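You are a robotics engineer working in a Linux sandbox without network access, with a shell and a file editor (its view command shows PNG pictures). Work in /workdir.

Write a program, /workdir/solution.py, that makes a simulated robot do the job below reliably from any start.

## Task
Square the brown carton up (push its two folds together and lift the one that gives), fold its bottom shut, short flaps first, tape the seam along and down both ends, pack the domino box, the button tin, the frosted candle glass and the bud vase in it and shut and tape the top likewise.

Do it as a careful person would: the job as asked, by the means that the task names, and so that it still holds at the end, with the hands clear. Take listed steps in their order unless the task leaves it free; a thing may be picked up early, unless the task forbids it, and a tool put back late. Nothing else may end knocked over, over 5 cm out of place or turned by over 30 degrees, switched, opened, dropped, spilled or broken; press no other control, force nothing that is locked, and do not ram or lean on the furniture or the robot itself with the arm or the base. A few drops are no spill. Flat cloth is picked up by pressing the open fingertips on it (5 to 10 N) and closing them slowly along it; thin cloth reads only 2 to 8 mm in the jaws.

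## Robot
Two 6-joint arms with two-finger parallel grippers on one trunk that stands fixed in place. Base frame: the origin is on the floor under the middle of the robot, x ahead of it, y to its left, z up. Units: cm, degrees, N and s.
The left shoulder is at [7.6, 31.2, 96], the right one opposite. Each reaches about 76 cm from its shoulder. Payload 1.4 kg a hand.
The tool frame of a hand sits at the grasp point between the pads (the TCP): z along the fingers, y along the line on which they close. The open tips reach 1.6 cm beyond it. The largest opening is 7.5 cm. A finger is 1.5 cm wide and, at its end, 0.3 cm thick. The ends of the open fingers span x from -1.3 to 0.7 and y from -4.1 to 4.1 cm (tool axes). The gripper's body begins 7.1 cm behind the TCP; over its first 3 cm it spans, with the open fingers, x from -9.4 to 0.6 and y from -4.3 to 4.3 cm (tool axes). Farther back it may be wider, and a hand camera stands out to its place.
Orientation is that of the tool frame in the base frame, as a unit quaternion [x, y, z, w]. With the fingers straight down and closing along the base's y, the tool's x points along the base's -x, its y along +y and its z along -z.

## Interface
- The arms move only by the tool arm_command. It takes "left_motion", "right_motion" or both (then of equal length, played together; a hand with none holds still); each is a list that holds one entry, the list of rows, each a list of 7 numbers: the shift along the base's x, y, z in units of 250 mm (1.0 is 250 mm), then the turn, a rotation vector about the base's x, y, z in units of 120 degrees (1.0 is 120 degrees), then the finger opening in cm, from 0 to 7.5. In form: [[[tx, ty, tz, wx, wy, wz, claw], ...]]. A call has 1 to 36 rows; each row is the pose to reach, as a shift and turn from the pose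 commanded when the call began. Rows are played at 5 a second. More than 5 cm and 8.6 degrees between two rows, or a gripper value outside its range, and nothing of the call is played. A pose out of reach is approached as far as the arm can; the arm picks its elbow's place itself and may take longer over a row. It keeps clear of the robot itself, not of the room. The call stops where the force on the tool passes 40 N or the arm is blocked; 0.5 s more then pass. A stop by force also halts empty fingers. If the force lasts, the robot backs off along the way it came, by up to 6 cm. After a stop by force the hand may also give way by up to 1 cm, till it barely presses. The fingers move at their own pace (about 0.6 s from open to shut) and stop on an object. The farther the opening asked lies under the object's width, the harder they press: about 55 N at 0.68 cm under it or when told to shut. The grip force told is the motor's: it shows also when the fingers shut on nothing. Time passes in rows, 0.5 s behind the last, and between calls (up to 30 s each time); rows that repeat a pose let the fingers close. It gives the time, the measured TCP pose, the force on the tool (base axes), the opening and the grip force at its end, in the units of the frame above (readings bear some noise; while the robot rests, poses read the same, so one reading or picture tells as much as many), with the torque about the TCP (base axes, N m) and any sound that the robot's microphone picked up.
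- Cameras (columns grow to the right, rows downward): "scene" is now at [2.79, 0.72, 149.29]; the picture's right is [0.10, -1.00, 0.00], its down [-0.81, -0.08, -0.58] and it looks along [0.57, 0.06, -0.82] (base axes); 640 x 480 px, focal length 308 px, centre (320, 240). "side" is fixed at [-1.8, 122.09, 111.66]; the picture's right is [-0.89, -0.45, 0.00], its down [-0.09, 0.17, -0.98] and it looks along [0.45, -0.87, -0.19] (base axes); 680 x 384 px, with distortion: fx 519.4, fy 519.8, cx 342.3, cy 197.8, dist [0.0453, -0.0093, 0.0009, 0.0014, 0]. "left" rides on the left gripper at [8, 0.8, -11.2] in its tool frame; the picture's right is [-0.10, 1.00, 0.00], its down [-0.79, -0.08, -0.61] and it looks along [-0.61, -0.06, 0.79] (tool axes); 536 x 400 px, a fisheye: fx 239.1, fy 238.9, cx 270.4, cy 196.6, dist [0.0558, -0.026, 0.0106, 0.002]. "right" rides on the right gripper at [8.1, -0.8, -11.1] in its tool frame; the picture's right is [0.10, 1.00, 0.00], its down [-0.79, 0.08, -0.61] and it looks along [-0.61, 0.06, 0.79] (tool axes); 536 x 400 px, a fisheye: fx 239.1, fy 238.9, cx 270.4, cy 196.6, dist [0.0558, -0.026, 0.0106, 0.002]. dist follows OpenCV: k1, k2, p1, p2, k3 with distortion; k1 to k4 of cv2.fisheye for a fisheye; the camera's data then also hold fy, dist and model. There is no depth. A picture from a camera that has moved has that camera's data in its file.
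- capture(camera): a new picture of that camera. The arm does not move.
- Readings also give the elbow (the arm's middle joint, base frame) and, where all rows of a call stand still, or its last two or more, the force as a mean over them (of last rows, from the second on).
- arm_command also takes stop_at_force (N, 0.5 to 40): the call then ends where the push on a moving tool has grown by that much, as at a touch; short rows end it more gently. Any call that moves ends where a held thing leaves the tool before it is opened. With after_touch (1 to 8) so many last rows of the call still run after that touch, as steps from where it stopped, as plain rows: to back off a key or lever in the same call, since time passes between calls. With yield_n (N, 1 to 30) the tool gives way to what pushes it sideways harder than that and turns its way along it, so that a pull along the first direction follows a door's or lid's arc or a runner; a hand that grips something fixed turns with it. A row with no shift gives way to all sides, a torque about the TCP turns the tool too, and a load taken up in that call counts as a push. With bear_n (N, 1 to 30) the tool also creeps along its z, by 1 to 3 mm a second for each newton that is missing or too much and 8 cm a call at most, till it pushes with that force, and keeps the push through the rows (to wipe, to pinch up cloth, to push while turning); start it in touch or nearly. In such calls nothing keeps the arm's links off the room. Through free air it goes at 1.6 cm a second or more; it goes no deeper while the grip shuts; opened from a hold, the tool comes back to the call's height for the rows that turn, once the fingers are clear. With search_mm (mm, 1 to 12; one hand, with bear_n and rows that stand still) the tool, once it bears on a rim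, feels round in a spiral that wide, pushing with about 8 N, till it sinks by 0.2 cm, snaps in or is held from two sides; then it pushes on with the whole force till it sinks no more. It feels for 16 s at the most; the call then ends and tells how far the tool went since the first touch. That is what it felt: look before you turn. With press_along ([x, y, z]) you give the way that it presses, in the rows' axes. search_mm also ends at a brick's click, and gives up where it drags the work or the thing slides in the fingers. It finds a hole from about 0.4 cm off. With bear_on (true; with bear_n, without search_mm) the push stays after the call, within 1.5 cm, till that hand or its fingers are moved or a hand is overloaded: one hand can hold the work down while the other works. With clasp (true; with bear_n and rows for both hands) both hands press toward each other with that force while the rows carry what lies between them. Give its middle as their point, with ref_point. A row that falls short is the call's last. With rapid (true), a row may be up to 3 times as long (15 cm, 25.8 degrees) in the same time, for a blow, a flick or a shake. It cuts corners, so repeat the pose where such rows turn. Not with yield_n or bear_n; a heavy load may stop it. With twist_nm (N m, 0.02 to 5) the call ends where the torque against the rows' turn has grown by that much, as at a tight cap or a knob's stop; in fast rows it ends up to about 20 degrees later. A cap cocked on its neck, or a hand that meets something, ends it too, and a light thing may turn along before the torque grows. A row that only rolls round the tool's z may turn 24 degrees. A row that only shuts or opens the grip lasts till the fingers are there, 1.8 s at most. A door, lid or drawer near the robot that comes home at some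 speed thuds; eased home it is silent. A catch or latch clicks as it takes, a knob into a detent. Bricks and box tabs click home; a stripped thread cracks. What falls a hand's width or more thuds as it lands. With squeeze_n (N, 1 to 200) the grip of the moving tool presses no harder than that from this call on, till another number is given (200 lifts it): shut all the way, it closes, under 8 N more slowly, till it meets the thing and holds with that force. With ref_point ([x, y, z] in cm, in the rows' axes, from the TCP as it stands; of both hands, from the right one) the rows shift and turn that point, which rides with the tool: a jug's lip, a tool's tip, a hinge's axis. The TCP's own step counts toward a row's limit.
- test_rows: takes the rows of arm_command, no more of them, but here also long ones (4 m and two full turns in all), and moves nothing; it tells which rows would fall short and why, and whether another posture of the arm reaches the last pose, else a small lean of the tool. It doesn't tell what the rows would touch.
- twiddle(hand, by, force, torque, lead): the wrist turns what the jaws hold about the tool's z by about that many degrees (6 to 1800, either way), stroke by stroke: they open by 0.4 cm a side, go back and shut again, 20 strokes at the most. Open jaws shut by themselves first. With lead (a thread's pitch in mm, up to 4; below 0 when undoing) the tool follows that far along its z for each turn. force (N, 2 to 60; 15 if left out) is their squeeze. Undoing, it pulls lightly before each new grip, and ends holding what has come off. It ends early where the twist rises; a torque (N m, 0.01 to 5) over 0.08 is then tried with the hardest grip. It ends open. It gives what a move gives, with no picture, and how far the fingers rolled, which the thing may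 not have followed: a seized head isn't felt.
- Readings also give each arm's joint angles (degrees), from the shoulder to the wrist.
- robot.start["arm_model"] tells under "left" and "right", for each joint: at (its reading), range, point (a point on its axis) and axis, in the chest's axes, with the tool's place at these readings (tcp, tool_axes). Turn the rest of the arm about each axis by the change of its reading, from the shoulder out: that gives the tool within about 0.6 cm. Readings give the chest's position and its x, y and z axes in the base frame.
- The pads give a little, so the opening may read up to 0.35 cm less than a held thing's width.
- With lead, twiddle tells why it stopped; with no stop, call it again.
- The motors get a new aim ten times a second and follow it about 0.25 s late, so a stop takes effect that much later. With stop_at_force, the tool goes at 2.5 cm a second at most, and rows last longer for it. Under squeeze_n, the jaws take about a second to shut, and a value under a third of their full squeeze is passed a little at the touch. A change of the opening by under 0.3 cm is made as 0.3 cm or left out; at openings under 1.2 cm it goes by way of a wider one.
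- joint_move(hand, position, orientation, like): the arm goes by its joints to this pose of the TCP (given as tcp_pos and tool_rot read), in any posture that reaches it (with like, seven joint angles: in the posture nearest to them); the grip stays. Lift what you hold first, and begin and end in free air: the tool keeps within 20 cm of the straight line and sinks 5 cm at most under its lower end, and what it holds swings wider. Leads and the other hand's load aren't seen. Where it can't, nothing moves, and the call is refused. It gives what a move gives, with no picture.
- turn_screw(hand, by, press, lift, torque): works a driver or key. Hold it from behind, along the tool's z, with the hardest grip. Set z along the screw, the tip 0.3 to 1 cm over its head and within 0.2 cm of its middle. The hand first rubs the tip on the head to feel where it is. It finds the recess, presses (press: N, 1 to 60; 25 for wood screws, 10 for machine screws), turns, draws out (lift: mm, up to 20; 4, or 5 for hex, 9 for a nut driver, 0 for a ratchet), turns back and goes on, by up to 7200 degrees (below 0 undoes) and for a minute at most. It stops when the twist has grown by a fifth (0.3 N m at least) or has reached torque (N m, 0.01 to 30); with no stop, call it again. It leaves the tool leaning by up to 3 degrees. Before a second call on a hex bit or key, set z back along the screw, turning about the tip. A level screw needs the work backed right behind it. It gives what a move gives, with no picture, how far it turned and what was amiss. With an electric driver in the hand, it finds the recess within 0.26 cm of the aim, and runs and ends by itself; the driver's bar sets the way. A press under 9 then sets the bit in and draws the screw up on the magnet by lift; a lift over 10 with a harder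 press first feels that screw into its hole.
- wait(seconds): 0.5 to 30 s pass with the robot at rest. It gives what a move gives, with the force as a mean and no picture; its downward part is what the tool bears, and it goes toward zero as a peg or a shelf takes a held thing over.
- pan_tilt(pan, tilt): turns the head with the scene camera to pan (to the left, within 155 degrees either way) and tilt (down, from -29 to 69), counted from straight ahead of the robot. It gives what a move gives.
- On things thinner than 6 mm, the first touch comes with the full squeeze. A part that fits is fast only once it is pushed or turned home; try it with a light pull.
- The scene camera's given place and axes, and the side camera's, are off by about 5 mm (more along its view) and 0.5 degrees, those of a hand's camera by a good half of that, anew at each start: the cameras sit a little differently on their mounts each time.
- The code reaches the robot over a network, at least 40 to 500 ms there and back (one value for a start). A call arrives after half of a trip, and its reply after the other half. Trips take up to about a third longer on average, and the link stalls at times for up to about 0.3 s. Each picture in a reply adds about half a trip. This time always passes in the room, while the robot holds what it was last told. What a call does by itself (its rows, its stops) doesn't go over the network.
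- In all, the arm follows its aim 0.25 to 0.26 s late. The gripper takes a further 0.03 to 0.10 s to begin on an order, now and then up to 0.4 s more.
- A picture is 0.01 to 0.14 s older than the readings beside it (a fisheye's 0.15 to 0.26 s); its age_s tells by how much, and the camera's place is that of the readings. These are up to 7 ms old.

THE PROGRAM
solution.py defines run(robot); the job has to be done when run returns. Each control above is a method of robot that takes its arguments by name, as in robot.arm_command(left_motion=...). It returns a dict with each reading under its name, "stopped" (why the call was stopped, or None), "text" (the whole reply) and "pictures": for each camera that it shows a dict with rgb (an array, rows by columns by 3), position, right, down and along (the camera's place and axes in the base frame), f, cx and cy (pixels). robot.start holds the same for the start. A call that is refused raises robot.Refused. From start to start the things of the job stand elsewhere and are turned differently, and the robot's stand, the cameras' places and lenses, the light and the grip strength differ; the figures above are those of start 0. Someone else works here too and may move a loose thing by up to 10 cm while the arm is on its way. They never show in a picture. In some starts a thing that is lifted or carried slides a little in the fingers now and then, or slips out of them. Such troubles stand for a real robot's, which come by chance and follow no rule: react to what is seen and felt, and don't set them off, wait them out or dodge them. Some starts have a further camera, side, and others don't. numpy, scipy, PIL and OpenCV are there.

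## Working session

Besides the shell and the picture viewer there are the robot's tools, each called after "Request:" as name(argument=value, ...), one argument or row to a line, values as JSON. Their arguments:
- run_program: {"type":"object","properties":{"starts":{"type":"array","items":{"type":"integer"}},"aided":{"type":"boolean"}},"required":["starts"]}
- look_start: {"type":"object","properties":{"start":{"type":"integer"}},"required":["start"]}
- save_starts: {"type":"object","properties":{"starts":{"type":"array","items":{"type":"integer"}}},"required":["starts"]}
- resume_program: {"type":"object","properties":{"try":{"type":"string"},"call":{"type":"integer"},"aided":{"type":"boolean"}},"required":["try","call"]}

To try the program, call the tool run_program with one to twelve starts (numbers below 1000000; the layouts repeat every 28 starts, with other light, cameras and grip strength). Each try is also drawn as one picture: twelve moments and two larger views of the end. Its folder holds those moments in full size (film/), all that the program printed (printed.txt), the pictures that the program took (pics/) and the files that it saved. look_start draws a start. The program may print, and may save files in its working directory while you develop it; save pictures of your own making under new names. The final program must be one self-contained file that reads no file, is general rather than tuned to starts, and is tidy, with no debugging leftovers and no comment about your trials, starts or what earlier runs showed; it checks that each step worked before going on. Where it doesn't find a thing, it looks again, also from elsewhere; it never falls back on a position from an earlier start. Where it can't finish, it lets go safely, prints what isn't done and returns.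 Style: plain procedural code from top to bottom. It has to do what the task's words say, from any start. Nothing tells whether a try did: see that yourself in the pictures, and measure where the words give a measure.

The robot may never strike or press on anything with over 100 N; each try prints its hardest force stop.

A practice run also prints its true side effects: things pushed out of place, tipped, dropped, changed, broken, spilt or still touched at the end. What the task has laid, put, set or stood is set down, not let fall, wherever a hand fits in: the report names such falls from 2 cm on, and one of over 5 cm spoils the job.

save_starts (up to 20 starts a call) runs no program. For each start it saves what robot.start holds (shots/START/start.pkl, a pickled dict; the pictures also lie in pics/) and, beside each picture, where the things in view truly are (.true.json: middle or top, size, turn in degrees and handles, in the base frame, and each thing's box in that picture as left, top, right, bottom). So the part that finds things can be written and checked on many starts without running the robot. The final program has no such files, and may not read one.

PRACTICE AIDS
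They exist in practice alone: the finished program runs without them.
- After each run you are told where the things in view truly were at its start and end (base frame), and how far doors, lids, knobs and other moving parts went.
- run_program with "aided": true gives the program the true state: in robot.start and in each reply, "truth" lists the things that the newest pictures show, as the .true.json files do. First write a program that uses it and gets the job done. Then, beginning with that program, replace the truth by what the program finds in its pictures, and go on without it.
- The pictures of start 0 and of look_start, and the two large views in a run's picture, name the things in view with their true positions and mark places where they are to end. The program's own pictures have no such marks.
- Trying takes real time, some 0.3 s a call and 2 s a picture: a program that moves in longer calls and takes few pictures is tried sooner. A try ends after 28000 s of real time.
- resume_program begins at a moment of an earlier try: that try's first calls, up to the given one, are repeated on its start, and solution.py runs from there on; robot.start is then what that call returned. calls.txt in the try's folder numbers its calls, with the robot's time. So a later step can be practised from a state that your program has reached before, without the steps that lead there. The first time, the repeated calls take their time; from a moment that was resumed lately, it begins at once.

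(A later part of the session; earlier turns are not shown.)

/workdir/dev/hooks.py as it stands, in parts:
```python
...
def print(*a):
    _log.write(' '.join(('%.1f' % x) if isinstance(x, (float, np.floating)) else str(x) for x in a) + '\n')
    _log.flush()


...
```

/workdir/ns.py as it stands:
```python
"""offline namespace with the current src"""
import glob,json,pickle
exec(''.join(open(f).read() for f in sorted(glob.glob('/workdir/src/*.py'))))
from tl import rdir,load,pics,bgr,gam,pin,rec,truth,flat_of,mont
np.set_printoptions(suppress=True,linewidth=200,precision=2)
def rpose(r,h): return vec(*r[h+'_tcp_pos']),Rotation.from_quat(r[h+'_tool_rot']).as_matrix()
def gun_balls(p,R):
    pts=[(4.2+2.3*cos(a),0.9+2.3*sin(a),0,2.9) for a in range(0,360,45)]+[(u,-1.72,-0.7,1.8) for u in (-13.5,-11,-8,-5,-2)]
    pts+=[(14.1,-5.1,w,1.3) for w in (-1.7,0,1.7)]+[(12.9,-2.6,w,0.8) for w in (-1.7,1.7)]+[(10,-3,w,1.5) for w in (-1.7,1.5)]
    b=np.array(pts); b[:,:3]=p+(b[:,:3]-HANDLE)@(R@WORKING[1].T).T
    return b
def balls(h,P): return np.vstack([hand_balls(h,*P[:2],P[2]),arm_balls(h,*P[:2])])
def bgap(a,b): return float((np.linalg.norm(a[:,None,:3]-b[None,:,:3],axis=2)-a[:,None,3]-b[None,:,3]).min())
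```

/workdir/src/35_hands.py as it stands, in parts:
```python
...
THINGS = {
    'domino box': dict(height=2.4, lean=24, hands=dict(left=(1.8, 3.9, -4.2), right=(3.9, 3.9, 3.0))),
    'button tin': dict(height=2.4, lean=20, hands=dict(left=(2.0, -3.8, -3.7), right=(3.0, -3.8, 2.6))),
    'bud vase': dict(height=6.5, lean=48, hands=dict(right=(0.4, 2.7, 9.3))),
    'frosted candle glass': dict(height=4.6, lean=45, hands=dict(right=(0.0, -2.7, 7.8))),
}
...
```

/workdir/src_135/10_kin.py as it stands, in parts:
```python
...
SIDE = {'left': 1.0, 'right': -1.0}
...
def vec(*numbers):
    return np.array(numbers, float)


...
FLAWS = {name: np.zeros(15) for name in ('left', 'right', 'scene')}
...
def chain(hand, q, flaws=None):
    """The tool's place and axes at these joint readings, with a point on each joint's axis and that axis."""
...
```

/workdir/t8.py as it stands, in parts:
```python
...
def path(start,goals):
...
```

```bash
cd /workdir && cat dev/*.py | grep -n -A28 'def dev_begin' | head -90; ls dev; cat > t46.py <<'E'
from ev import *
import os,sys
runs=sorted(d for d in os.listdir('runs') if os.path.exists(f'runs/{d}/rec.pkl') and int(d[:3])>=int(sys.argv[1]))
tot=0
for run in runs:
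    try: R=rec(run)
    except Exception as ex: continue
    cur={}
    for e in R:
        if 'FLAWS' in e['state']:
            for h in SIDE: FLAWS[h][:]=e['state']['FLAWS'][h]
        if not e.get('truth') or 'left_tcp_pos' not in e['r']: continue
        T=e['truth']
        for h in SIDE:
            w=e['r'][h+'_gripper_width']; f=e['r'][h+'_gripper_force']
            if f<10 or w<1.5:
                if h in cur and len(cur[h])>1:
                    tot+=1
                    c=cur[h]; d=[np.linalg.norm(x[2]-c[0][2]) for x in c]
                    if max(d)>0.9: print(run,h,c[0][1][:6],c[0][2].round(1),' | '.join(f"{x[0]} {(x[2]-c[0][2]).round(1)}" for x in c[1:]))
                cur.pop(h,None); continue
            p,Rr=chain(h,np.delete(e['r'][h+'_joint angles'],2))[:2]
            for name in THINGS:
                if name in T and name in e['fresh']:
                    m=vec(*T[name]['centre'])
                    if np.linalg.norm(m-p)<8 and (h in cur and cur[h][0][1]==name or h not in cur and np.linalg.norm(m-p)<5):
                        cur.setdefault(h,[]).append((e['n'],name,Rr.T@(m-p),w))
print(tot)
E
./py t46.py 120 2>&1 | cut -c1-250
```

```text
451:def dev_begin(robot):
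452-    _begin(robot)
453-    PLACES['gun ready'] = gun_place(range(10, 60, 2), CARRYING, WORKING)
454-
455-
456-def job(robot):
457-    dev_begin(robot)
458-    try:
459-        mid, A = see_carton()
460-        if CARTON['flaps'][2] < 25 or CARTON['flaps'][3] < 25:
461-            spread_long(mid, A)
462-            rest('left', 'right')
463-            for hand, side, lean in (('left', Y, 42), ('right', -Y, 30)):
464-                mid, A = see_carton()
465-                k = 2 + (hand == 'right')
466-                if CARTON['flaps'][k] < 25:
467-                    f = list(CARTON['flaps']); f[k] = 50
468-                    expect(flaps=f)
469-                    fold(hand, mid, A, side, lean)
470-                    rest('left', 'right')
471-            mid, A = see_carton()
472-            expect(flaps=[0, 0, 55, 75])
473-            crease_down(mid, A, left=97, right=135)
474-            rest('left', 'right')
475-            mid, A = see_carton()
476-        expect(flaps=[28, 0, 86, 86])
477-        catch_short(mid, A)
478-        rest('left', 'right')
479-        see_carton()
--
661:def dev_begin(robot):
662-    begin(robot)
663-    _note(robot.start)
664-    if RESUME:
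665-        import base64, zlib
666-        key = vec(*robot.start['left_tcp_pos'], *robot.start['right_tcp_pos'], robot.start['time'])
667-        e = pickle.loads(zlib.decompress(base64.b64decode(min(RESUME, key=lambda r: np.linalg.norm(key - r[0]))[1])))
668-        DEV['n'] = e['n']
669-        DEV['truth'] = {**e['truth'], **DEV['truth']}
670-        if 'state' in e:
671-            for k, v in e['state'].items():
672-                if k in ('PACKED', 'GUESSES', 'MISSED', 'ASIDE'):
673-                    globals()[k][:] = v
674-                elif k in globals():
675-                    globals()[k].update(v)
676-        STEP['at'] = 0
677-        for c in [CARTON] + GUESSES:
678-            if c:
679-                c['stance'] = next(s for s in (LYING, STANDING, ON_END) if np.allclose(s, c['stance']))
680-        for h in SIDE:
681-            LOAD[h] = LOAD[h] if LOAD[h][0] else EMPTY
682-
683-
684-def wall(n):
685-    return vec(*DEV['truth']['brown carton' + n]['centre'])
686-
687-
688-def body():
689-    T = DEV['truth']
--
886:def dev_begin(robot):
887-    begin(robot)
888-    _note(robot.start)
889-    if RESUME:
890-        import base64
891-        e = pickle.loads(base64.b64decode(RESUME))
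892-        DEV['n'] = e['n']
893-        DEV['truth'] = {**e['truth'], **DEV['truth']}
894-        if 'state' in e:
895-            for k, v in e['state'].items():
896-                if k in globals():
897-                    globals()[k].update(v)
898-        else:
899-            for h in SIDE:
900-                AIM[h] = tuple(e['aim'][h]); SENT[h] = AIM[h][:2]
901-
902-
903-def wall(n):
904-    return vec(*DEV['truth']['brown carton' + n]['centre'])
905-
906-
907-def box(near=0):
908-    snap('scene')
909-    mid, yaw = true_box(near)
910-    return mid, rot(Z, yaw)
911-
912-
913-def body():
914-    T = DEV['truth']
cal.py
cam.py
coll.py
e1.py
e10.py
e11.py
e12.py
e13.py
e14.py
e15.py
e16.py
e2.py
e3.py
e4.py
e5.py
e6.py
e7.py
e8.py
e9.py
ends.py
felt.txt
ff.py
gun0.py
hooks.py
hooks_old.py
kin.py
m11.py
m20.py
main.py
map1.py
map2.py
map3.py
mot.py
q1.py
q2.py
sq.py
st1.py
st2.py
st3.py
st4.py
x1.py
120_start11 left button [1.  0.1 1.1] 82 [0.2 0.1 0.2] | 83 [-0.1  0.2  0.3] | 84 [-0.1 -0.3  0.6] | 85 [-0.2 -0.2  0.6] | 86 [-0.3 -0.4  0.7] | 87 [-0.2 -0.4  0.8]
120_start11 left button [ 3.9 -0.3 -0.2] 361 [ 0.1 -0.   0.2] | 362 [0.1 0.2 0.1] | 363 [0.4 0.4 0.5] | 364 [0.2 0.8 0.1] | 365 [ 0.2  0.9 -0.6] | 366 [ 0.2  0.8 -0.4] | 367 [-0.1  0.  -0.4] | 368 [-0.1  0.  -0.5] | 369 [-0.2 -0.1 -0.4] | 370 [-0.2 -
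120_start11 left button [ 3.5 -0.4 -0.5] 381 [0.2 0.  0.1] | 382 [ 0.1  0.1 -0. ] | 383 [0.4 0.6 0.4] | 384 [0.6 0.7 0. ] | 385 [ 0.8  0.5 -0.1] | 386 [0.4 0.8 0.1] | 387 [0.1 0.  0.1] | 388 [ 0.1 -0.   0.1] | 389 [-0.  0. -0.] | 390 [-0. -0. -0.]
120_start11 left button [ 3.9 -0.3 -0.5] 425 [0.2 0.1 0.2] | 426 [0.  0.4 0.1] | 427 [0.1 0.7 0.5] | 428 [0.2 1.  0. ] | 429 [-0.   1.  -0.2] | 430 [0.  0.9 0.2] | 431 [0.1 0.  0.1] | 432 [0.  0.1 0. ] | 433 [ 0.1  0.1 -0. ] | 434 [ 0.  -0.1 -0.1]
120_start11 left button [ 3.9 -0.3 -0.2] 445 [0.2 0.1 0.2] | 446 [0.1 0.3 0.1] | 447 [0.1 0.6 0.5] | 448 [0.4 0.9 0.1] | 449 [-0.   0.9 -0.2] | 450 [0.1 0.8 0.1] | 451 [ 0.1 -0.1  0.1] | 452 [ 0.1 -0.1  0.1] | 453 [ 0.1 -0.1  0.1] | 454 [ 0.1 -0.1 -0
120_start11 left button [ 4.  -0.3 -0.5] 485 [0.2 0.1 0.2] | 486 [0.1 0.4 0.1] | 487 [0.2 0.6 0.6] | 488 [0.2 0.9 0.1] | 489 [-0.1  1.  -0.3] | 490 [0.1 0.8 0.1] | 491 [ 0.  -0.2  0.1] | 492 [0.2 0.  0.1] | 493 [ 0.1 -0.1 -0. ] | 494 [ 0.  -0.1 -0. ]
120_start11 left button [ 3.5 -0.3 -1. ] 505 [0.1 0.1 0.3] | 506 [0.  0.3 0.2] | 507 [0.3 0.6 0.6] | 508 [0.2 0.8 0.2] | 509 [ 0.1  0.8 -0. ] | 510 [-0.   0.9  0.2] | 511 [ 0.1 -0.1  0.1] | 512 [ 0.  -0.   0.1] | 513 [-0.  -0.1  0. ] | 514 [ 0.  -0.1
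120_start18 left button [2.6 1.  0.9] 29 [0.1 0.  0.3] | 30 [ 0.3 -0.   0.3] | 31 [ 1.9 -1.4  1.2] | 32 [ 1.1 -1.1  0.3] | 33 [ 0.7 -1.  -0.2] | 34 [ 0.7 -1.  -0.3]
120_start18 left domino [ 3.3  0.7 -2.4] 97 [ 0.3 -0.   0.2] | 98 [-0.  -0.3  0.6] | 99 [-0.  -0.7  0.8] | 100 [-0.1 -0.7  0.8] | 101 [-0.1 -0.7  0.9] | 102 [ 0.2 -0.7  1. ]
120_start18 left domino [ 4.1 -0.3 -1. ] 381 [0.3 0.2 0.3] | 382 [ 0.2 -0.1  0.3] | 383 [1.4 0.5 0.4] | 384 [1.5 0.5 0.3] | 385 [1.5 0.5 0.2] | 386 [1.6 0.5 0.3]
120_start18 left button [ 4.2  0.1 -0.3] 397 [ 0.1 -0.   0.2] | 398 [ 0.2 -0.3  0.1] | 399 [ 2.6 -0.3  0.2] | 400 [ 1.7  0.2 -0.2] | 401 [ 1.5  0.3 -0.5] | 402 [ 1.5  0.3 -0.3]
120_start18 right froste [1.1 0.2 0.6] 429 [ 0.1 -0.1  0. ] | 430 [ 0.  -0.3  0. ] | 431 [ 0.1 -0.2  0.9] | 432 [ 0.  -0.3  0.7] | 433 [-0.  -0.3  0.7] | 434 [ 0.1 -0.3  0.7]
120_start27 left domino [ 4.5  0.2 -1.3] 340 [ 0.1 -0.   0.3] | 341 [ 0.  -0.1  0.2] | 342 [ 0.7 -0.4  0.4] | 343 [ 0.8 -0.4  0.3] | 344 [ 0.8 -0.3  0.1] | 345 [ 0.8 -0.4  0.2]
120_start3 left button [ 3.6 -0.  -0. ] 374 [0.1 0.1 0.2] | 375 [-0.1  0.1  0.3] | 376 [0.7 0.3 0.5] | 377 [0.9 0.6 0.2] | 378 [ 0.7  0.5 -0.2] | 379 [0.3 0.7 0.1] | 380 [-0.1  0.3 -0.1] | 381 [-0.   0.2 -0.1] | 382 [-0.1  0.3 -0.2] | 383 [-0.1  0.3 
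120_start3 left button [ 3.8  0.1 -0.3] 394 [ 0.1 -0.   0.2] | 395 [-0.2 -0.2  0.2] | 396 [0.6 0.2 0.3] | 397 [1.  0.3 0.3] | 398 [ 0.9  0.3 -0.2] | 399 [0.3 0.4 0.2]
120_start5 left button [ 3.5 -0.1 -0.1] 333 [-0.1 -0.1  0.1] | 334 [-0.1 -0.1  0.2] | 335 [0.4 0.3 0.4] | 336 [0.7 0.5 0.3] | 337 [ 0.6  0.5 -0.1] | 338 [0.7 0.6 0.1]
120_start5 right bud va [ 2.1 -0.   2.5] 349 [-0. -0.  0.] | 350 [0.2 0.1 0. ] | 351 [-0.5  0.   0.9] | 352 [-0.3  0.   0.6] | 353 [-0.3  0.   0.5] | 354 [-0.4 -0.   0.6]
120_start5 right froste [0.8 0.2 0.9] 371 [0.3 0.  0.1] | 372 [-0.2  0.4  0.3] | 373 [-0.3 -0.3  0.9] | 374 [-0.2 -0.2  0.8] | 375 [-0.2 -0.2  0.7] | 376 [-0.3 -0.2  0.7]
121_start11 left button [1.  0.1 0.6] 75 [0.3 0.1 0.1] | 76 [0.  0.2 0.3] | 77 [ 0.  -0.3  0.6] | 78 [-0.1 -0.2  0.6] | 79 [-0.2 -0.3  0.7] | 80 [-0.1 -0.4  0.8]
121_start11 left button [ 3.4 -0.3 -0.4] 378 [ 0.1 -0.   0.1] | 379 [0.2 0.1 0.1] | 380 [0.4 0.3 0.4] | 381 [ 0.4  0.7 -0.1] | 382 [ 0.3  0.7 -0.5] | 383 [ 0.4  0.8 -0.3] | 384 [ 0.3  0.8 -0.6] | 385 [ 0.4  0.9 -0.4]
121_start11 right bud va [ 2.5 -0.2  2.1] 396 [ 0.1 -0.  -0.1] | 397 [-0.  -0.1  0. ] | 398 [-0.7  0.1  0.6] | 399 [-0.4  0.1  0.2] | 400 [-0.4  0.  -0.4] | 401 [-0.2  0.  -0.4] | 402 [-0.4 -0.  -0.5] | 403 [-0.2  0.  -0.3] | 404 [-0.3 -0.  -0.6] | 4
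121_start11 right bud va [ 2.3 -0.3  1.9] 422 [0.1 0.  0. ] | 423 [0.1 0.1 0.2] | 424 [-0.7  0.2  0.6] | 425 [-0.5  0.3  0.5] | 426 [-0.2  0.2 -0.1] | 427 [-0.2  0.2 -0.1]
121_start11 right froste [1.3 0.3 0.8] 438 [0.2 0.1 0.1] | 439 [-0.1  0.2  0.2] | 440 [0.7 0.7 1.5] | 441 [-0.4  0.3  0.9] | 442 [-0.3  0.3  0.9] | 443 [-0.3  0.3  0.9]
121_start20 left button [-2.9 -0.8  1.6] 29 [0.3 0.1 0.5] | 30 [0.  0.2 0.4] | 31 [0.4 1.  0.5] | 32 [0.2 0.9 0.5] | 33 [0.3 1.  0.5] | 34 [0.3 1.  0.5]
121_start20 right froste [0.9 1.1 1.2] 77 [ 0.3  0.1 -0.2] | 78 [1.6 0.3 0.8] | 79 [-0.2 -1.3 -0.2] | 80 [-0.3 -1.3 -0.1] | 81 [-0.4 -1.2 -0.2] | 82 [-0.4 -1.2 -0.2]
121_start20 left domino [ 3.  -0.  -0.7] 404 [0.1 0.1 0. ] | 405 [0.1 0.1 0.1] | 406 [-1.4 -0.2  0.5] | 407 [-1.3 -0.2  0.5] | 408 [-1.3 -0.2  0.4] | 409 [-1.3 -0.2  0.4]
121_start20 left button [2.8 0.1 0.1] 450 [ 0.  -0.   0.1] | 451 [0.2 0.1 0.2] | 452 [-0.8 -0.2  1.3] | 453 [-0.5 -0.2  1.4] | 454 [-0.8 -0.   1.1] | 455 [-0.7  0.   1.2]
121_start28 right bud va [ 1.  -0.   2.9] 29 [0.5 0.1 0.2] | 30 [-0.1  0.2  0.4] | 31 [ 1.5 -0.5  1.3] | 32 [-0.  -0.7  0.5] | 33 [-0.3 -0.6  0.5] | 34 [-0.2 -0.6  0.5]
121_start28 right froste [1.3 0.3 1.4] 45 [0.1 0.2 0.1] | 46 [0.2 0.2 0.1] | 47 [ 1.8 -0.6  0.9] | 48 [-0.3 -0.6  0.2] | 49 [ 0.4 -0.6  0.4] | 50 [ 0.5 -0.6  0.6]
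121_start28 right bud va [ 2.5 -0.1  2.3] 424 [0.6 0.  0.3] | 425 [0.5 0.3 0.4] | 426 [ 0.9  0.5 -0.2] | 427 [ 1.   0.4 -0.3] | 428 [ 0.9  0.2 -0.4] | 429 [ 1.   0.3 -0.3]
121_start28 right froste [ 1.5 -0.1  1. ] 440 [ 0.2 -0.   0.2] | 441 [0.2 0.  0.1] | 442 [ 0.4  0.1 -1.1] | 443 [ 0.3 -0.1 -1.3] | 444 [ 0.3 -0.1 -1.4] | 445 [ 0.3 -0.1 -1.3]
121_start3 right bud va [ 1.2 -0.   2.4] 45 [ 0.3 -0.   0.5] | 46 [0.2 0.1 0.6] | 47 [ 2.2 -0.2  1.1] | 48 [ 1.  -0.2  0.7] | 49 [ 0.8 -0.3  0.5] | 50 [ 0.8 -0.3  0.6]
121_start3 right froste [ 0.9 -0.2  1. ] 67 [0.1 0.1 0.2] | 68 [-0.4  0.1  0.3] | 69 [0.9 0.8 0.9] | 70 [0.1 0.4 0.4] | 71 [-0.1  0.4  0.3] | 72 [-0.2  0.4  0.3]
121_start3 left domino [ 4.8 -0.1 -1.3] 338 [ 0.2 -0.   0.2] | 339 [-0.   0.1  0.1] | 340 [0.5 0.4 0.8] | 341 [0.7 0.6 0.6] | 342 [0.7 0.6 0.4] | 343 [0.7 0.5 0.5]
121_start3 left button [ 3.9 -0.  -0.4] 354 [ 0.1 -0.   0.2] | 355 [-0.1 -0.1  0.2] | 356 [0.8 0.3 0.3] | 357 [0.9 0.5 0.1] | 358 [ 0.8  0.5 -0.1] | 359 [0.8 0.6 0. ]
121_start3 right froste [0.8 0.2 1.1] 408 [0.2 0.  0.1] | 409 [0.  0.1 0.2] | 410 [ 0.4 -0.5 -0.5] | 411 [ 0.6 -0.7 -0.6] | 412 [ 0.5 -0.7 -0.7] | 413 [ 0.5 -0.7 -0.6]
121_start32 left button [1.  0.4 0.7] 29 [ 0.4 -0.1  0.1] | 30 [ 0.5 -0.2  0.2] | 31 [ 0.1 -0.9  0.1] | 32 [ 0.  -0.9  0.1] | 33 [-0. -1. -0.] | 34 [ 0.1 -0.9  0. ]
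121_start32 right froste [ 0.7 -0.   1. ] 67 [ 0.2 -0.   0.2] | 68 [-0.2  0.2  0.4] | 69 [0.2 0.2 0.9] | 70 [-0.   0.2  0.6] | 71 [-0.1  0.1  0.6] | 72 [-0.1  0.2  0.6]
121_start32 left domino [ 4.1 -0.2 -1.1] 361 [0.3 0.  0.2] | 362 [0.2 0.1 0.2] | 363 [1.2 0.2 0.1] | 364 [ 0.9  0.2 -0. ] | 365 [ 1.   0.2 -0.1] | 366 [ 1.   0.2 -0. ]
121_start32 left button [ 4.  -0.4 -0.5] 377 [0.2 0.  0.2] | 378 [0.2 0.1 0.1] | 379 [ 1.1  0.3 -0. ] | 380 [ 1.6  0.3 -0.1] | 381 [ 1.3  0.6 -0.6] | 382 [ 1.2  0.6 -0.4]
121_start32 right froste [0.9 0.1 1.3] 409 [0.1 0.  0.2] | 410 [-0.   0.1  0.1] | 411 [ 0.2 -0.3 -0.4] | 412 [ 0.3 -0.5 -0.8] | 413 [ 0.2 -0.5 -0.8] | 414 [ 0.4 -0.4 -0.7]
121_start35 right froste [ 1.8 -0.   1.2] 45 [ 0.1 -0.   0.1] | 46 [ 0.1  0.1 -0. ] | 47 [ 1.2 -0.2  0.3] | 48 [ 0.5 -0.2  0.1] | 49 [ 0.4 -0.1 -0.1] | 50 [ 0.4 -0.1 -0. ]
121_start36 left domino [ 4.  -0.3 -1. ] 347 [ 0.2 -0.1  0.3] | 348 [0.2 0.1 0.2] | 349 [ 1.3 -0.1  0.5] | 350 [1.2 0.  0.4] | 351 [1.1 0.  0.2] | 352 [1.3 0.  0.2]
121_start36 left button [ 4.   0.  -0.3] 363 [0.1 0.1 0.2] | 364 [-0.1 -0.1  0.5] | 365 [ 0.7 -0.2 -0. ] | 366 [0.9 0.1 0. ] | 367 [ 0.7  0.1 -0.6] | 368 [ 0.8  0.2 -0.4]
121_start49 left domino [ 4.3 -0.   1.2] 29 [-0.1  0.   0.2] | 30 [-0.3  0.   0.5] | 31 [-1.1 -0.3  0.6] | 32 [-1.1 -0.2  0.5] | 33 [-0.9 -0.3  0.3] | 34 [-1.1 -0.2  0.7]
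121_start49 left button [1.  1.  0.7] 45 [0.2 0.  0.2] | 46 [ 0.2 -0.1  0.2] | 47 [ 0.2 -1.6 -0.3] | 48 [ 0.2 -1.6 -0.3] | 49 [ 0.1 -1.7 -0.3] | 50 [ 0.2 -1.7 -0.2]
121_start49 left button [ 4.4 -0.7 -0.9] 368 [0.3 0.2 0.2] | 369 [-0.1  0.2  0.3] | 370 [ 3.2 -0.   1.5] | 371 [ 0.8  1.2 -0.7] | 372 [ 1.2  1.3 -0.6] | 373 [ 1.1  1.4 -0.6]
121_start49 right bud va [1.9 0.  2.1] 384 [0.3 0.1 0.1] | 385 [0.2 0.2 0.2] | 386 [0.1 0.1 0.2] | 387 [ 0.4 -0.  -0.2] | 388 [ 0.3 -0.1 -0.5] | 389 [ 0.6  0.1 -0.3] | 390 [ 0.5 -0.  -0.7] | 391 [ 0.6  0.1 -0.5] | 392 [ 0.5 -0.  -0.8] | 393 [ 0.8  0.
121_start49 right bud va [ 1.8 -0.1  2.4] 452 [0.1 0.  0. ] | 453 [ 0. -0.  0.] | 454 [-0.1 -0.2  0.5] | 455 [ 0.2 -0.2  0.3] | 456 [ 0.2 -0.3  0. ] | 457 [ 0.2 -0.1  0.1] | 458 [ 0.3  0.  -0.4] | 459 [ 0.5  0.  -0.3] | 460 [ 0.4  0.  -0.6] | 461 [ 0
121_start50 left domino [ 3.8 -0.  -0.7] 336 [0.3 0.3 0.8] | 337 [0.1 0.3 0.7] | 338 [-0.6  0.2  1.1] | 339 [-0.5  0.1  1. ] | 340 [-0.6  0.1  0.3] | 341 [-0.5 -0.   0.4]
121_start50 left button [ 4.2  0.2 -0.2] 352 [0.1 0.  0.1] | 353 [0.  0.1 0.1] | 354 [-0.5 -0.   0.9] | 355 [-0.6  0.1  0.7] | 356 [-0.5  0.2  0.5] | 357 [-0.6  0.1  0.7]
121_start54 left domino [0.7 0.2 0.6] 59 [ 0.2 -0.   0.2] | 60 [-0.2 -0.3  0.5] | 61 [ 0.4 -0.4  1. ] | 62 [ 0.4 -0.4  0.9] | 63 [ 0.3 -0.4  1. ] | 64 [ 0.4 -0.3  1. ]
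121_start54 left button [-0.1  1.1  2.2] 75 [0.2 0.  0.2] | 76 [ 0.1 -0.3  0.2] | 77 [-0.9 -1.6 -0.3] | 78 [-0.9 -1.8 -0.3] | 79 [-0.9 -1.7 -0.2] | 80 [-0.9 -1.7 -0.3]
121_start54 left domino [ 4.4  0.  -1.1] 505 [0.2 0.1 0.1] | 506 [-0.3 -0.1  0.4] | 507 [ 0.9 -0.3  0.5] | 508 [ 1.  -0.   0.3] | 509 [1.  0.  0.2] | 510 [ 0.9 -0.1  0.3]
121_start54 left button [ 3.9  0.1 -0.4] 539 [ 0.1 -0.1  0.2] | 540 [ 0.2 -0.2  0.2] | 541 [ 2.4 -0.6  0.8] | 542 [ 1.5  0.1 -0.1] | 543 [ 1.4  0.3 -0.4] | 544 [ 1.3  0.3 -0.2]
121_start6 left domino [ 4.   0.3 -0.8] 351 [0.1 0.  0.1] | 352 [-0.1  0.   0.1] | 353 [-0.7 -0.3  0.5] | 354 [-0.4 -0.5  0.5] | 355 [-0.4 -0.4  0.5] | 356 [-0.3 -0.5  0.6]
121_start6 right bud va [2.6 0.5 1.1] 383 [0.2 0.  0.1] | 384 [ 0.1 -0.1  0.2] | 385 [ 0.4 -0.5 -0.4] | 386 [ 0.4 -0.6 -0.4] | 387 [ 0.3 -0.7 -0.5] | 388 [ 0.5 -0.6 -0.4]
121_start6 right froste [1.7 0.3 1. ] 399 [0.2 0.1 0.1] | 400 [0.3 0.1 0.1] | 401 [ 0.5 -0.5  0.1] | 402 [ 0.5 -0.7 -0. ] | 403 [ 0.4 -0.8 -0.2] | 404 [ 0.5 -0.8 -0.1]
125_start20 left button [-3.4 -0.5  1. ] 33 [ 0.3 -0.1  0.3] | 34 [ 0.1 -0.1  0.3] | 35 [0.4 0.7 0.5] | 36 [0.3 0.7 0.4] | 37 [0.3 0.7 0.4] | 38 [0.3 0.7 0.4]
125_start20 right froste [-0.7  1.1  0.5] 68 [-0.5  0.1 -0.3] | 69 [2.7 0.5 1.5] | 70 [-0.3 -1.3  0. ] | 71 [-0.5 -1.4  0. ] | 72 [-0.5 -1.4 -0.1] | 73 [-0.5 -1.4 -0.1]
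125_start20 left domino [1.5 0.1 0.2] 403 [0.1 0.1 0. ] | 404 [0.1 0.1 0.1] | 405 [-1.4 -0.3  0.6] | 406 [-1.2 -0.3  0.5] | 407 [-1.2 -0.2  0.4] | 408 [-1.3 -0.2  0.5]
125_start20 left button [2.3 0.5 0. ] 421 [ 0.2 -0.   0.1] | 422 [-0.3  0.1  0.2] | 423 [-1.5 -0.4  0.9] | 424 [-1.4 -0.4  0.9] | 425 [-1.2 -0.3  1. ] | 426 [-1.2 -0.4  1.1]
125_start20 right bud va [2.  0.1 1.8] 455 [ 0.1 -0.  -0.2] | 456 [ 1.3 -0.   1. ] | 457 [-1.4 -0.2  1.7] | 458 [-0.8 -0.3  1.1] | 459 [-0.9 -0.4  1. ] | 460 [-0.9 -0.4  1. ]
125_start20 right froste [ 0.5 -0.2  1.5] 473 [ 0.2 -0.   0. ] | 474 [-0.2  0.  -0.3] | 475 [-0.1  0.8  1.9] | 476 [-0.   0.5  1.6] | 477 [-0.1  0.5  1.5] | 478 [-0.1  0.5  1.5]
< truncated lines 195-300 >
...] | 457 [-0.4 -1.1  0.2] | 458 [-0.4 -1.1  0.3]
131_start104 left button [ 1.9 -0.8 -0. ] 443 [-0. -0.  0.] | 444 [-0.2  0.1  0.2] | 445 [-0.   1.1  0.5] | 446 [0.  1.4 0.3] | 447 [0.1 1.1 0.3] | 448 [0.1 1.1 0.3]
131_start104 right bud va [ 2.2 -0.1  2.3] 463 [-2.7  0.  -0.6] | 465 [0.9 0.1 1. ] | 465 [0.9 0.1 1. ] | 466 [-0.6 -0.5  0.6] | 467 [-0.4 -0.5  0.4] | 468 [-0.5 -0.5  0.4] | 469 [-0.4 -0.4  0.4]
131_start104 right froste [ 1.2 -0.6  1.7] 484 [1.1 0.1 2. ] | 485 [1.  0.2 2.1] | 486 [1.4 0.3 1.5] | 487 [ 1.1 -0.1  1.2] | 488 [ 1.2 -0.1  1. ] | 489 [ 1.5 -0.   1.1] | 490 [ 1.4 -0.1  0.8] | 491 [1.7 0.1 0.9] | 492 [ 1.5 -0.1  0.7] | 493 [1.7 0.1
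131_start104 right froste [ 1.3 -0.3  1.4] 514 [ 0.1 -0.1  0.1] | 515 [-0.1  0.2  0.1] | 516 [ 0.4  0.1 -0.4] | 517 [ 0.1 -0.3 -0.9] | 518 [ 0.2 -0.4 -0.9] | 519 [ 0.2 -0.4 -0.9]
131_start107 left button [ 2.4 -0.5 -0.1] 429 [0.  0.  0.1] | 430 [-0.2  0.1  0. ] | 431 [-0.5  0.6  0.6] | 432 [-0.3  0.9  0.3] | 433 [-0.1  0.8  0.3] | 434 [-0.2  0.9  0.4]
131_start76 left domino [ 2.6 -1.3 -0.5] 424 [0.2 0.2 0. ] | 425 [-0.   0.1  0.3] | 426 [-1.1  0.5  0.7] | 427 [-1.1  0.4  0.7] | 428 [-1.   0.5  0.6] | 429 [-1.1  0.4  0.7]
131_start76 left button [ 3.6 -0.8 -0.6] 444 [0.2 0.1 0.1] | 445 [-0.2  0.1  0.2] | 446 [-2.4  0.7  0.6] | 447 [-1.3  0.5  1. ] | 448 [-0.6 -0.1  1.3] | 449 [-1.3  0.3  0.9]
131_start76 right bud va [ 3.5 -0.2  0.8] 464 [-0.7 -0.  -0.4] | 466 [-1.2  0.9  1.1] | 467 [-0.9  0.9  0.9] | 468 [-0.9  0.8  0.8] | 469 [-0.9  0.7  0.8]
131_start76 right froste [ 1.6 -0.3 -0. ] 484 [0.1 0.1 0.1] | 485 [-0.1  0.3  0.2] | 486 [-0.5  1.   0.4] | 487 [-0.4  0.9  0.1] | 488 [-0.5  0.8 -0.1] | 489 [-0.4  0.8  0. ]
131_start79 left button [ 0.7 -0.9 -0.2] 86 [ 0.1 -0.   0.2] | 87 [-0.3  0.   0.3] | 88 [ 0.6  0.6 -0.7] | 89 [ 0.5  0.6 -0.8] | 90 [ 0.3  0.6 -0.8] | 91 [ 0.4  0.6 -0.8]
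131_start79 left button [ 3.  -0.2 -0.6] 420 [0.2 0.  0.2] | 421 [-0.   0.   0.1] | 422 [-0.7 -0.5  0.8] | 423 [-0.6 -0.3  0.6] | 424 [-0.4 -0.3  0.6] | 425 [-0.5 -0.4  0.7]
131_start82 right froste [-0.   0.4  1.1] 86 [ 0.  -0.1  0. ] | 87 [ 0.  -0.1  0.1] | 88 [ 0.8 -0.3  0.6] | 89 [ 0.1 -0.4  0.2] | 90 [-0.  -0.4  0.2] | 91 [ 0.  -0.4  0.1]
131_start82 left button [ 1.9 -0.2  0.6] 404 [ 0.2 -0.1  0.3] | 405 [-0.  -0.2  0.2] | 406 [ 0.7 -0.2  1.1] | 407 [0.  0.6 0.4] | 408 [0.2 0.5 0.2] | 409 [0.3 0.5 0.5]
131_start82 right froste [0.6 0.2 1.1] 444 [ 0.2 -0.1  0.2] | 445 [ 0.  -0.2  0.2] | 446 [ 0.4 -0.9 -0.4] | 447 [ 0.5 -1.  -0.6] | 448 [ 0.4 -1.  -0.6] | 449 [ 0.4 -0.9 -0.6]
131_start92 left domino [1.7 0.3 0.1] 416 [ 0.  -0.   0.1] | 417 [-0.2  0.1  0.1] | 418 [0.6 0.1 0.2] | 419 [ 0.7  0.2 -0.1] | 420 [ 0.8  0.2 -0.2] | 421 [ 0.9  0.1 -0. ]
131_start92 right bud va [ 2.  -0.3  2. ] 456 [0.2 0.1 0.1] | 457 [0.1 0.4 0. ] | 458 [ 0.5  0.  -0.1] | 459 [ 0.7 -0.3 -0.4] | 460 [ 0.7 -0.4 -0.4] | 461 [ 0.7 -0.3 -0.3]
131_start92 right froste [0.6 1.  1.4] 476 [0.1 0.  0.1] | 477 [ 0.1 -0.4  0.1] | 478 [ 0.2 -1.5 -0. ] | 479 [ 0.2 -1.7 -0. ] | 480 [ 0.2 -1.7 -0.2] | 481 [ 0.3 -1.8 -0.1]
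131_start94 right froste [0.7 0.7 1.7] 87 [0.2 0.  0.1] | 88 [-0.  -0.1  0.2] | 89 [-0.2  0.3 -0.6] | 90 [ 1.3  0.3 -0. ] | 91 [ 0.5  0.3 -0.3] | 92 [ 0.5  0.3 -0.3]
131_start94 left domino [ 2.3  0.7 -0.4] 417 [0.3 0.  0.2] | 418 [ 0.  -0.4  0.1] | 419 [ 0.2 -0.8  0.4] | 420 [ 0.4 -0.8  0.3] | 421 [ 0.4 -0.8  0.2] | 422 [ 0.4 -0.8  0.3]
131_start94 right button [ 3.5  0.7 -0.5] 457 [-0.   0.   0.1] | 458 [-0.2 -0.2  0.2] | 459 [-0.5 -1.5  0.3] | 460 [-0.3 -1.6  0.2] | 461 [-0.4 -1.5  0. ] | 462 [-0.4 -1.5  0. ]
131_start94 right bud va [2.4 0.6 2.1] 477 [ 0.3 -0.  -0. ] | 478 [ 0.1 -0.   0.2] | 479 [ 0.  -0.9  0.1] | 480 [ 0.1 -0.8 -0.2] | 481 [ 0.1 -0.9 -0.2] | 482 [ 0.1 -0.8 -0.1]
131_start94 right froste [0.9 1.3 1.2] 497 [ 0.1 -0.   0. ] | 498 [-0.1 -0.2  0.3] | 499 [ 0.8 -1.3  0.9] | 500 [-0.3 -1.8  0.1] | 501 [-0.3 -1.7  0.1] | 502 [-0.3 -1.7  0.1]
131_start95 right bud va [2.7 1.  1.5] 86 [-0.1  0.1  0.2] | 87 [-0.3 -0.1  0.2] | 88 [-2.6 -1.2 -1.6] | 89 [ 1.4 -2.5  0.2] | 90 [ 0.3 -2.1  0. ] | 91 [ 0.2 -2.   0. ]
131_start95 left domino [ 0.8 -1.3 -0.4] 120 [ 0.2 -0.   0. ] | 121 [0.  0.1 0.1] | 122 [ 0.7  0.4 -0.8] | 123 [ 0.6  0.3 -0.8] | 124 [ 0.6  0.2 -0.8] | 125 [ 0.6  0.2 -0.8]
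131_start95 left button [ 1.8 -0.4  0.5] 140 [0.4 0.1 0.2] | 141 [-0.1  0.3  0.3] | 142 [-1.  -0.7  0.9] | 143 [-1.1 -0.8  0.9] | 144 [-1.2 -0.9  0.9] | 145 [-1.  -0.9  1. ]
131_start95 left domino [ 2.7 -1.3 -0.7] 425 [0.2 0.  0.2] | 426 [-0.   0.3  0.1] | 427 [-1.3  0.2  0.7] | 428 [-1.5  0.1  0.4] | 429 [-1.5  0.3  0.4] | 430 [-1.4  0.2  0.5]
131_start95 left button [ 2.6 -1.3 -0.6] 454 [0.2 0.  0.2] | 455 [0.1 0.1 0.1] | 456 [-0.4  0.6  0.8] | 457 [-0.2  0.8  0.7] | 458 [-0.3  0.8  0.5] | 459 [-0.3  0.8  0.5]
131_start95 right bud va [ 2.7 -1.2  1.6] 474 [ 0.2 -0.  -0. ] | 475 [ 0.2 -0.1  0.4] | 476 [0.  1.8 0.2] | 477 [ 0.1  1.9 -0.1] | 478 [ 0.   1.8 -0.1] | 479 [ 0.1  1.8 -0.1]
131_start95 right froste [ 1.8 -0.2  0.3] 494 [ 0.1 -0.1  0.1] | 495 [0.1 0.1 0.3] | 496 [-0.4  0.7  0.8] | 497 [-0.3  0.7  0.5] | 498 [-0.3  0.8  0.5] | 499 [-0.3  0.8  0.6]
132_start140 right froste [1.1 1.1 0.6] 86 [ 0.2 -0.   0. ] | 87 [ 0.1 -0.1 -0. ] | 88 [ 1.1 -1.5 -0.2] | 89 [ 0.9 -1.6 -0.4] | 90 [ 0.9 -1.5 -0.3] | 91 [ 0.9 -1.5 -0.3]
132_start140 left domino [ 2.5 -1.  -0.4] 418 [ 0.1 -0.   0.1] | 419 [0.2 0.1 0.1] | 420 [-0.8  0.   0.7] | 421 [-0.8  0.1  0.6] | 422 [-0.8  0.2  0.5] | 423 [-0.7  0.2  0.6]
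132_start140 left button [ 2.5 -0.8 -0.5] 438 [0.  0.1 0.1] | 439 [ 0.1 -0.   0.1] | 440 [-0.7  0.   0.8] | 441 [-0.5  0.3  0.7] | 442 [-0.5  0.5  0.5] | 443 [-0.6  0.5  0.6]
132_start140 right froste [ 1.7 -0.1  0. ] 478 [-0.   0.1  0.1] | 479 [-0.2 -0.1 -0.1] | 480 [-0.7  0.9  0.6] | 481 [-0.8  0.7  0.4] | 482 [-0.7  0.7  0.3] | 483 [-0.8  0.7  0.4]
132_start142 left domino [ 1.3  0.1 -0.3] 398 [0.1 0.1 0. ] | 399 [-0.1 -0.   0.1] | 400 [ 0.5  0.7 -0. ] | 401 [ 0.7  0.6 -0. ] | 402 [ 0.7  0.6 -0. ] | 403 [ 0.7  0.6 -0.1]
132_start142 right bud va [1.7 0.1 2.1] 438 [-0.   0.1  0.1] | 439 [-0.1 -0.2  0.3] | 440 [ 0.9 -1.  -0.9] | 441 [ 0.9 -1.1 -1.2] | 442 [ 0.9 -1.  -1.1] | 443 [ 0.8 -1.1 -1.3]
132_start142 right froste [ 0.4 -0.3  1.7] 458 [ 0.3 -0.1  0.1] | 459 [0.1 0.1 0.3] | 460 [ 0.8 -0.8 -0.6] | 461 [ 0.9 -0.8 -0.9] | 462 [ 0.8 -0.7 -1. ] | 463 [ 0.8 -0.8 -0.9]
132_start143 left domino [ 2.1 -0.3 -1.1] 432 [ 0.2 -0.   0.1] | 433 [0.  0.  0.1] | 434 [-0.5 -0.3  0.9] | 435 [-0.5 -0.2  0.6] | 436 [-0.3 -0.2  0.5] | 437 [-0.4 -0.2  0.5]
132_start144 left domino [ 1.5 -1.2 -0.2] 495 [0.2 0.1 0.3] | 496 [-0.1  0.2  0.2] | 497 [-0.4  1.   0.4] | 498 [-0.4  1.   0.5] | 499 [-0.4  1.1  0.4] | 500 [-0.3  1.1  0.4]
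132_start144 left button [ 1.9 -1.   0.1] 515 [0.2 0.1 0.2] | 516 [ 0.1  0.3 -0.1] | 517 [0.5 0.8 0.6] | 518 [-0.2  1.4  0. ] | 519 [0.4 1.4 0.2] | 520 [0.3 1.3 0.3]
132_start146 left domino [ 3.   0.8 -0.9] 410 [ 0.1 -0.2  0.1] | 411 [-0.3 -0.1  0.1] | 412 [-0.5 -1.2  1. ] | 413 [-0.3 -1.4  0.8] | 414 [-0.3 -1.2  0.8] | 415 [-0.3 -1.2  0.8]
132_start146 right bud va [1.9 1.1 0.9] 450 [ 0.3  0.1 -0.1] | 451 [ 0.2 -0.1 -0. ] | 452 [-0.1 -0.6  0.2] | 453 [-0.1 -0.8  0.1] | 454 [-0.1 -0.9  0.1] | 455 [-0.1 -1.   0. ]
132_start146 right froste [0.7 1.1 1. ] 470 [0.3 0.  0.2] | 471 [1.6 0.  1.1] | 472 [ 1.3 -0.6  1.7] | 473 [ 1.1 -0.9  1.4] | 474 [ 1.2 -0.8  1.2] | 475 [ 1.4 -0.8  1.3]
132_start147 right froste [0.5 0.4 0.9] 86 [ 0.1 -0.   0.1] | 87 [ 0.   0.1 -0. ] | 88 [ 0.9 -0.5 -0.3] | 89 [ 0.8 -0.4 -0.3] | 90 [ 0.7 -0.4 -0.3] | 91 [ 0.7 -0.5 -0.3]
132_start147 right bud va [ 2.3 -0.   1.1] 141 [0.3 0.1 0.1] | 142 [0.8 0.6 1. ] | 143 [0.8 0.1 0.8] | 144 [0.8 0.1 0.8] | 145 [0.7 0.1 0.6] | 146 [1.  0.2 0.8]
132_start149 left button [ 2.4 -0.3 -0.2] 445 [0.1 0.1 0.2] | 446 [0.1 0.3 0.1] | 447 [0.3 0.5 0.3] | 448 [0.4 1.  0.1] | 449 [0.6 1.  0. ] | 450 [0.6 0.9 0.1]
132_start152 left domino [ 2.7 -0.2 -0.4] 491 [ 0.2 -0.   0.2] | 492 [-0.1 -0.1  0. ] | 493 [-0.8 -0.6  0.7] | 494 [-0.5 -0.5  0.5] | 495 [-0.5 -0.5  0.4] | 496 [-0.5 -0.6  0.5]
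132_start152 left button [ 3.1  0.3 -0.4] 532 [ 0.1 -0.   0.1] | 533 [-0.1 -0.1  0.1] | 534 [-0.5 -0.5  0.6] | 535 [-0.4 -0.4  0.8] | 536 [-0.3 -0.3  0.6] | 537 [-0.2 -0.4  0.7]
134_start232 left button [ 2.7 -0.3 -2. ] 148 [0.5 0.2 0.5] | 149 [0.4 0.6 0.7] | 150 [-0.   0.2  0.8] | 151 [-0.1  0.3  0.8] | 152 [-0.2  0.2  0.6] | 153 [-0.1  0.2  0.6]
134_start262 right froste [1.1 0.4 0.7] 95 [-0.  -0.1  0.1] | 96 [ 1.3 -0.   1.5] | 97 [1.4 0.1 1.5] | 98 [1.3 0.  1.4] | 99 [1.4 0.1 1.3] | 100 [ 1.5 -0.   1.4]
134_start38 right froste [0.9 1.  1. ] 86 [ 0.1 -0.2 -0. ] | 87 [ 0.2 -0.2  0.1] | 88 [ 0.9 -0.3 -0.7] | 89 [ 0.8 -0.3 -0.7] | 90 [ 0.8 -0.4 -0.6] | 91 [ 0.8 -0.4 -0.7]
136_start214 right bud va [2.  0.  2.1] 86 [0.3 0.1 0.1] | 87 [-0.2  0.4  0.3] | 88 [ 0.5  0.6 -0.6] | 89 [ 0.4  0.7 -0.6] | 90 [ 0.3  0.7 -0.6] | 91 [ 0.4  0.6 -0.6]
136_start214 left domino [ 2.9 -0.8 -2.6] 140 [-1.   1.  -0.6] | 141 [-0.1  0.7  0.6] | 142 [-0.1  1.   0.1] | 143 [-0.1  1.1  0.2] | 144 [-0.2  0.9  0.1] | 145 [-0.1  0.9  0.1]
136_start214 left domino [ 2.5  0.1 -0.2] 409 [0.3 0.  0.3] | 410 [ 0.  -0.1  0.3] | 411 [-0.1 -0.5  0.9] | 412 [-0.  -0.4  0.6] | 413 [ 0.1 -0.3  0.5] | 414 [ 0.2 -0.4  0.7]
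136_start214 right bud va [2.5 0.5 1.8] 449 [ 0.2 -0.1  0. ] | 450 [-0.  -0.1  0.1] | 451 [-0.4 -0.6  0.8] | 452 [-0.3 -0.8  0.5] | 453 [-0.3 -0.7  0.5] | 454 [-0.4 -0.7  0.6]
136_start214 right froste [0.9 0.6 0.9] 469 [0.3 0.1 0.1] | 470 [0.1 0.  0.1] | 471 [-0.1 -0.8  0.3] | 472 [ 0.  -0.8  0.2] | 473 [ 0.1 -0.9  0.1] | 474 [ 0.  -0.9  0.1]
136_start215 left button [ 2.8  0.2 -0.1] 391 [ 0.1 -0.   0.1] | 392 [-0.1  0.1  0.2] | 393 [ 0.5 -0.1  0.2] | 394 [0.8 0.3 0.3] | 395 [0.8 0.2 0.2] | 396 [ 1.2 -0.2  0.5]
136_start215 right froste [0.8 1.1 1.3] 431 [ 0.3 -0.1  0.3] | 432 [ 1.1 -0.1  0.6] | 433 [-0.2 -1.2  0.6] | 434 [-0.3 -1.3  0.3] | 435 [-0.3 -1.3  0.1] | 436 [-0.3 -1.3  0.3]
136_start218 left button [ 2.4 -0.5  0.3] 514 [ 0.1 -0.2  0.4] | 515 [-0.2 -0.1  0.5] | 516 [-0.2  0.6  0.9] | 517 [-0.1  0.8  0.9] | 518 [-0.1  0.6  0.7] | 519 [-0.   0.7  0.8]
137_start214 right bud va [1.8 0.  2.1] 86 [ 0.2 -0.   0.1] | 87 [-0.2  0.4  0.3] | 88 [ 0.6  0.8 -0.7] | 89 [ 0.4  0.7 -0.7] | 90 [ 0.5  0.6 -0.7] | 91 [ 0.4  0.7 -0.6]
137_start214 right froste [0.5 0.1 1.1] 106 [0.1 0.1 0. ] | 107 [0.1 0.1 0.1] | 108 [ 0.8  0.5 -0.3] | 109 [ 0.8  0.3 -0.2] | 110 [ 0.7  0.4 -0.3] | 111 [ 0.6  0.3 -0.2]
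137_start214 left domino [ 0.8 -1.  -0.1] 159 [ 1.9 -1.6  0.8] | 160 [-3.2  2.1 -1.4] | 161 [-0.1  0.9  0.4] | 162 [-0.1  0.8  0.4] | 163 [-0.2  0.9  0.4] | 164 [-0.2  1.   0.4]
137_start214 left domino [ 2.   0.2 -0.5] 429 [0.3 0.  0.3] | 430 [ 0.  -0.1  0.3] | 431 [-0.1 -0.6  0.9] | 432 [ 0.1 -0.5  0.5] | 433 [ 0.2 -0.4  0.5] | 434 [ 0.2 -0.4  0.6]
137_start214 left button [ 2.5 -0.2  0. ] 449 [ 0.1 -0.   0.3] | 450 [-0.2  0.1  0.3] | 451 [ 0.4 -0.1  0.7] | 452 [-0.8  0.9 -0.3] | 453 [0.3 0.4 0.3] | 454 [0.3 0.4 0.4]
137_start214 right bud va [2.7 0.6 1.8] 469 [0.  0.  0.1] | 470 [-0.1 -0.2  0.1] | 471 [-0.3 -0.9  0.7] | 472 [-0.2 -0.9  0.6] | 473 [-0.3 -1.   0.4] | 474 [-0.1 -0.9  0.5]
137_start215 left button [ 2.3  0.1 -0.1] 387 [0.1 0.1 0. ] | 388 [-0.  -0.   0.2] | 389 [0.5 0.  0.2] | 390 [0.7 0.3 0.2] | 391 [0.9 0.2 0.2] | 392 [0.7 0.1 0.3]
137_start215 right froste [0.8 0.9 1.3] 427 [ 0.3 -0.   0.2] | 428 [0.6 0.1 0.3] | 429 [-0.2 -1.   0.5] | 430 [-0.2 -1.1  0.1] | 431 [-0.2 -1.  -0. ] | 432 [-0.1 -1.1  0.1]
137_start223 right bud va [ 1.5 -0.5  2.5] 86 [0.  0.1 0. ] | 87 [-0.1  0.2  0.1] | 88 [0.4 0.8 0. ] | 89 [ 0.2  1.  -0.1] | 90 [ 0.2  1.  -0.1] | 91 [ 0.2  1.  -0.1]
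137_start223 right bud va [2.3 0.5 1.3] 493 [ 0.1 -0.1 -0. ] | 494 [ 0.  -0.2  0.1] | 495 [ 0.1 -0.9  0.1] | 496 [ 0.2 -0.9 -0. ] | 497 [ 0.1 -0.9 -0. ] | 498 [ 0.1 -0.9 -0. ]
137_start223 right froste [ 1.1 -0.2  1. ] 513 [ 0.9 -0.   1.9] | 514 [0.7 0.2 1.9] | 515 [ 0.9 -0.2  1.7] | 516 [ 1.1 -0.5  1.4] | 517 [ 1.2 -0.4  0.9] | 518 [ 1.4 -0.4  1. ]
137_start242 left domino [ 2.3 -1.2 -1.4] 141 [-1.1  1.5 -0.8] | 142 [-0.9  1.4 -0.2] | 143 [-0.   0.8 -0.6] | 144 [-0.1  0.9 -0.5] | 145 [-0.2  0.9 -0.6] | 146 [-0.2  0.9 -0.7]
137_start242 left domino [ 2.2 -0.3 -0.6] 454 [ 0.3 -0.   0.2] | 455 [-1.2 -0.1 -0.4] | 456 [-0.7 -0.1  1.1] | 457 [-0.6  0.1  0.7] | 458 [-0.5  0.1  0.6] | 459 [-0.5  0.   0.7]
137_start242 left button [ 1.9 -0.  -0.2] 474 [ 0.  -0.   0.3] | 475 [-0.1  0.1  0.2] | 476 [ 1.1 -0.5  1.2] | 477 [-0.3  0.5 -0.1] | 478 [0.4 0.1 0.2] | 479 [0.4 0.1 0.4]
137_start243 left button [1.9 0.2 0.4] 405 [-0.  -0.   0.1] | 406 [-0.1  0.1  0.2] | 407 [0.7 0.5 0.1] | 408 [1.  0.7 0.2] | 409 [1.1 0.5 0.2] | 410 [1.1 0.5 0.3]
137_start243 right froste [0.8 0.6 1.4] 445 [0.3 0.1 0.2] | 446 [0.6 0.1 0.2] | 447 [ 0.1 -1.2 -0.1] | 448 [ 0.1 -1.3 -0.3] | 449 [ 0.1 -1.4 -0.4] | 450 [ 0.2 -1.4 -0.3]
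137_start251 right bud va [ 1.8 -0.6  2.4] 95 [0. 0. 0.] | 96 [-0.   0.2  0.2] | 97 [-0.6  0.8  0.5] | 98 [-0.5  0.8  0.5] | 99 [-0.5  0.9  0.5] | 100 [-0.5  0.8  0.6]
137_start251 left button [ 1.7  0.3 -0.3] 149 [0.1 0.  0.2] | 150 [-0.1 -0.2  0.4] | 151 [-0.  -0.9 -0. ] | 152 [ 0.  -1.  -0.1] | 153 [ 0.  -1.  -0.1] | 154 [-0.1 -1.  -0.2] | 155 [ 0.  -0.9 -0.1]
137_start251 left domino [ 1.5 -0.5  0.2] 440 [ 0.2 -0.1  0.2] | 441 [ 0.  -0.   0.3] | 442 [0.4 0.8 0.7] | 443 [0.4 0.8 0.5] | 444 [0.4 0.8 0.5] | 445 [0.5 0.8 0.7]
137_start251 left button [ 2.4 -0.5  0.3] 460 [ 0.1 -0.1  0.3] | 461 [-0.2 -0.1  0.2] | 462 [0.2 1.1 0.5] | 463 [0.2 1.4 0.1] | 464 [0.3 1.3 0.1] | 465 [0.3 1.3 0.3]
137_start251 right bud va [2.2 0.1 1.8] 480 [0.2 0.1 0.1] | 481 [ 0.  -0.2  0.2] | 482 [ 0.8 -0.8 -0.2] | 483 [ 0.8 -1.  -0.4] | 484 [ 0.8 -0.9 -0.4] | 485 [ 0.8 -1.  -0.4]
137_start279 left button [ 1.4  0.6 -1.4] 149 [ 0.1 -0.   0.1] | 150 [-0.1 -0.2  0.3] | 151 [-0.2 -0.9  0.3] | 152 [-0.2 -1.   0.3] | 153 [-0.2 -0.9  0.2] | 154 [-0.2 -0.9  0.3] | 155 [-0.3 -0.9  0.2]
137_start279 left domino [ 1.5 -0.1 -0.3] 439 [0.2 0.  0.2] | 440 [-1.8  0.   6.5] | 441 [-1.   0.5  6.8] | 442 [-1.3  0.5  6.3] | 443 [-0.6  0.6  5.9] | 444 [-0.7  0.5  6.1] | 445 [-0.6  0.5  5.9] | 446 [-0.5  0.3  6.2] | 447 [-0.6  0.5  5.8] | 448 
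137_start76 left domino [ 2.5 -1.  -0.8] 416 [0.1 0.  0.1] | 417 [-0.1  0.1  0.2] | 418 [-1.3  0.1  0.8] | 419 [-1.2  0.2  0.6] | 420 [-1.2  0.2  0.6] | 421 [-1.3  0.3  0.5]
137_start76 left button [ 3.6 -1.1 -0.3] 436 [ 0.2  0.1 -0. ] | 437 [0.3 0.4 0.6] | 438 [-1.4  0.6  1.2] | 439 [-0.8  0.2  1.3] | 440 [-1.2  0.3  1.1] | 441 [-1.3  0.5  1. ]
137_start76 right bud va [ 3.  -0.3  1.1] 456 [-0.9  0.  -0.5] | 457 [3.  0.4 1.5] | 458 [-1.   1.   1.1] | 459 [-0.7  0.9  0.8] | 460 [-0.8  0.9  0.8] | 461 [-0.7  1.   0.9]
137_start76 right froste [ 1.8 -0.3  0.2] 476 [ 0.1 -0.   0.1] | 477 [0.  0.2 0.2] | 478 [-0.4  0.9  0.3] | 479 [-0.2  0.7 -0.1] | 480 [-0.2  0.7 -0. ] | 481 [-0.3  0.8 -0.1]
733
```

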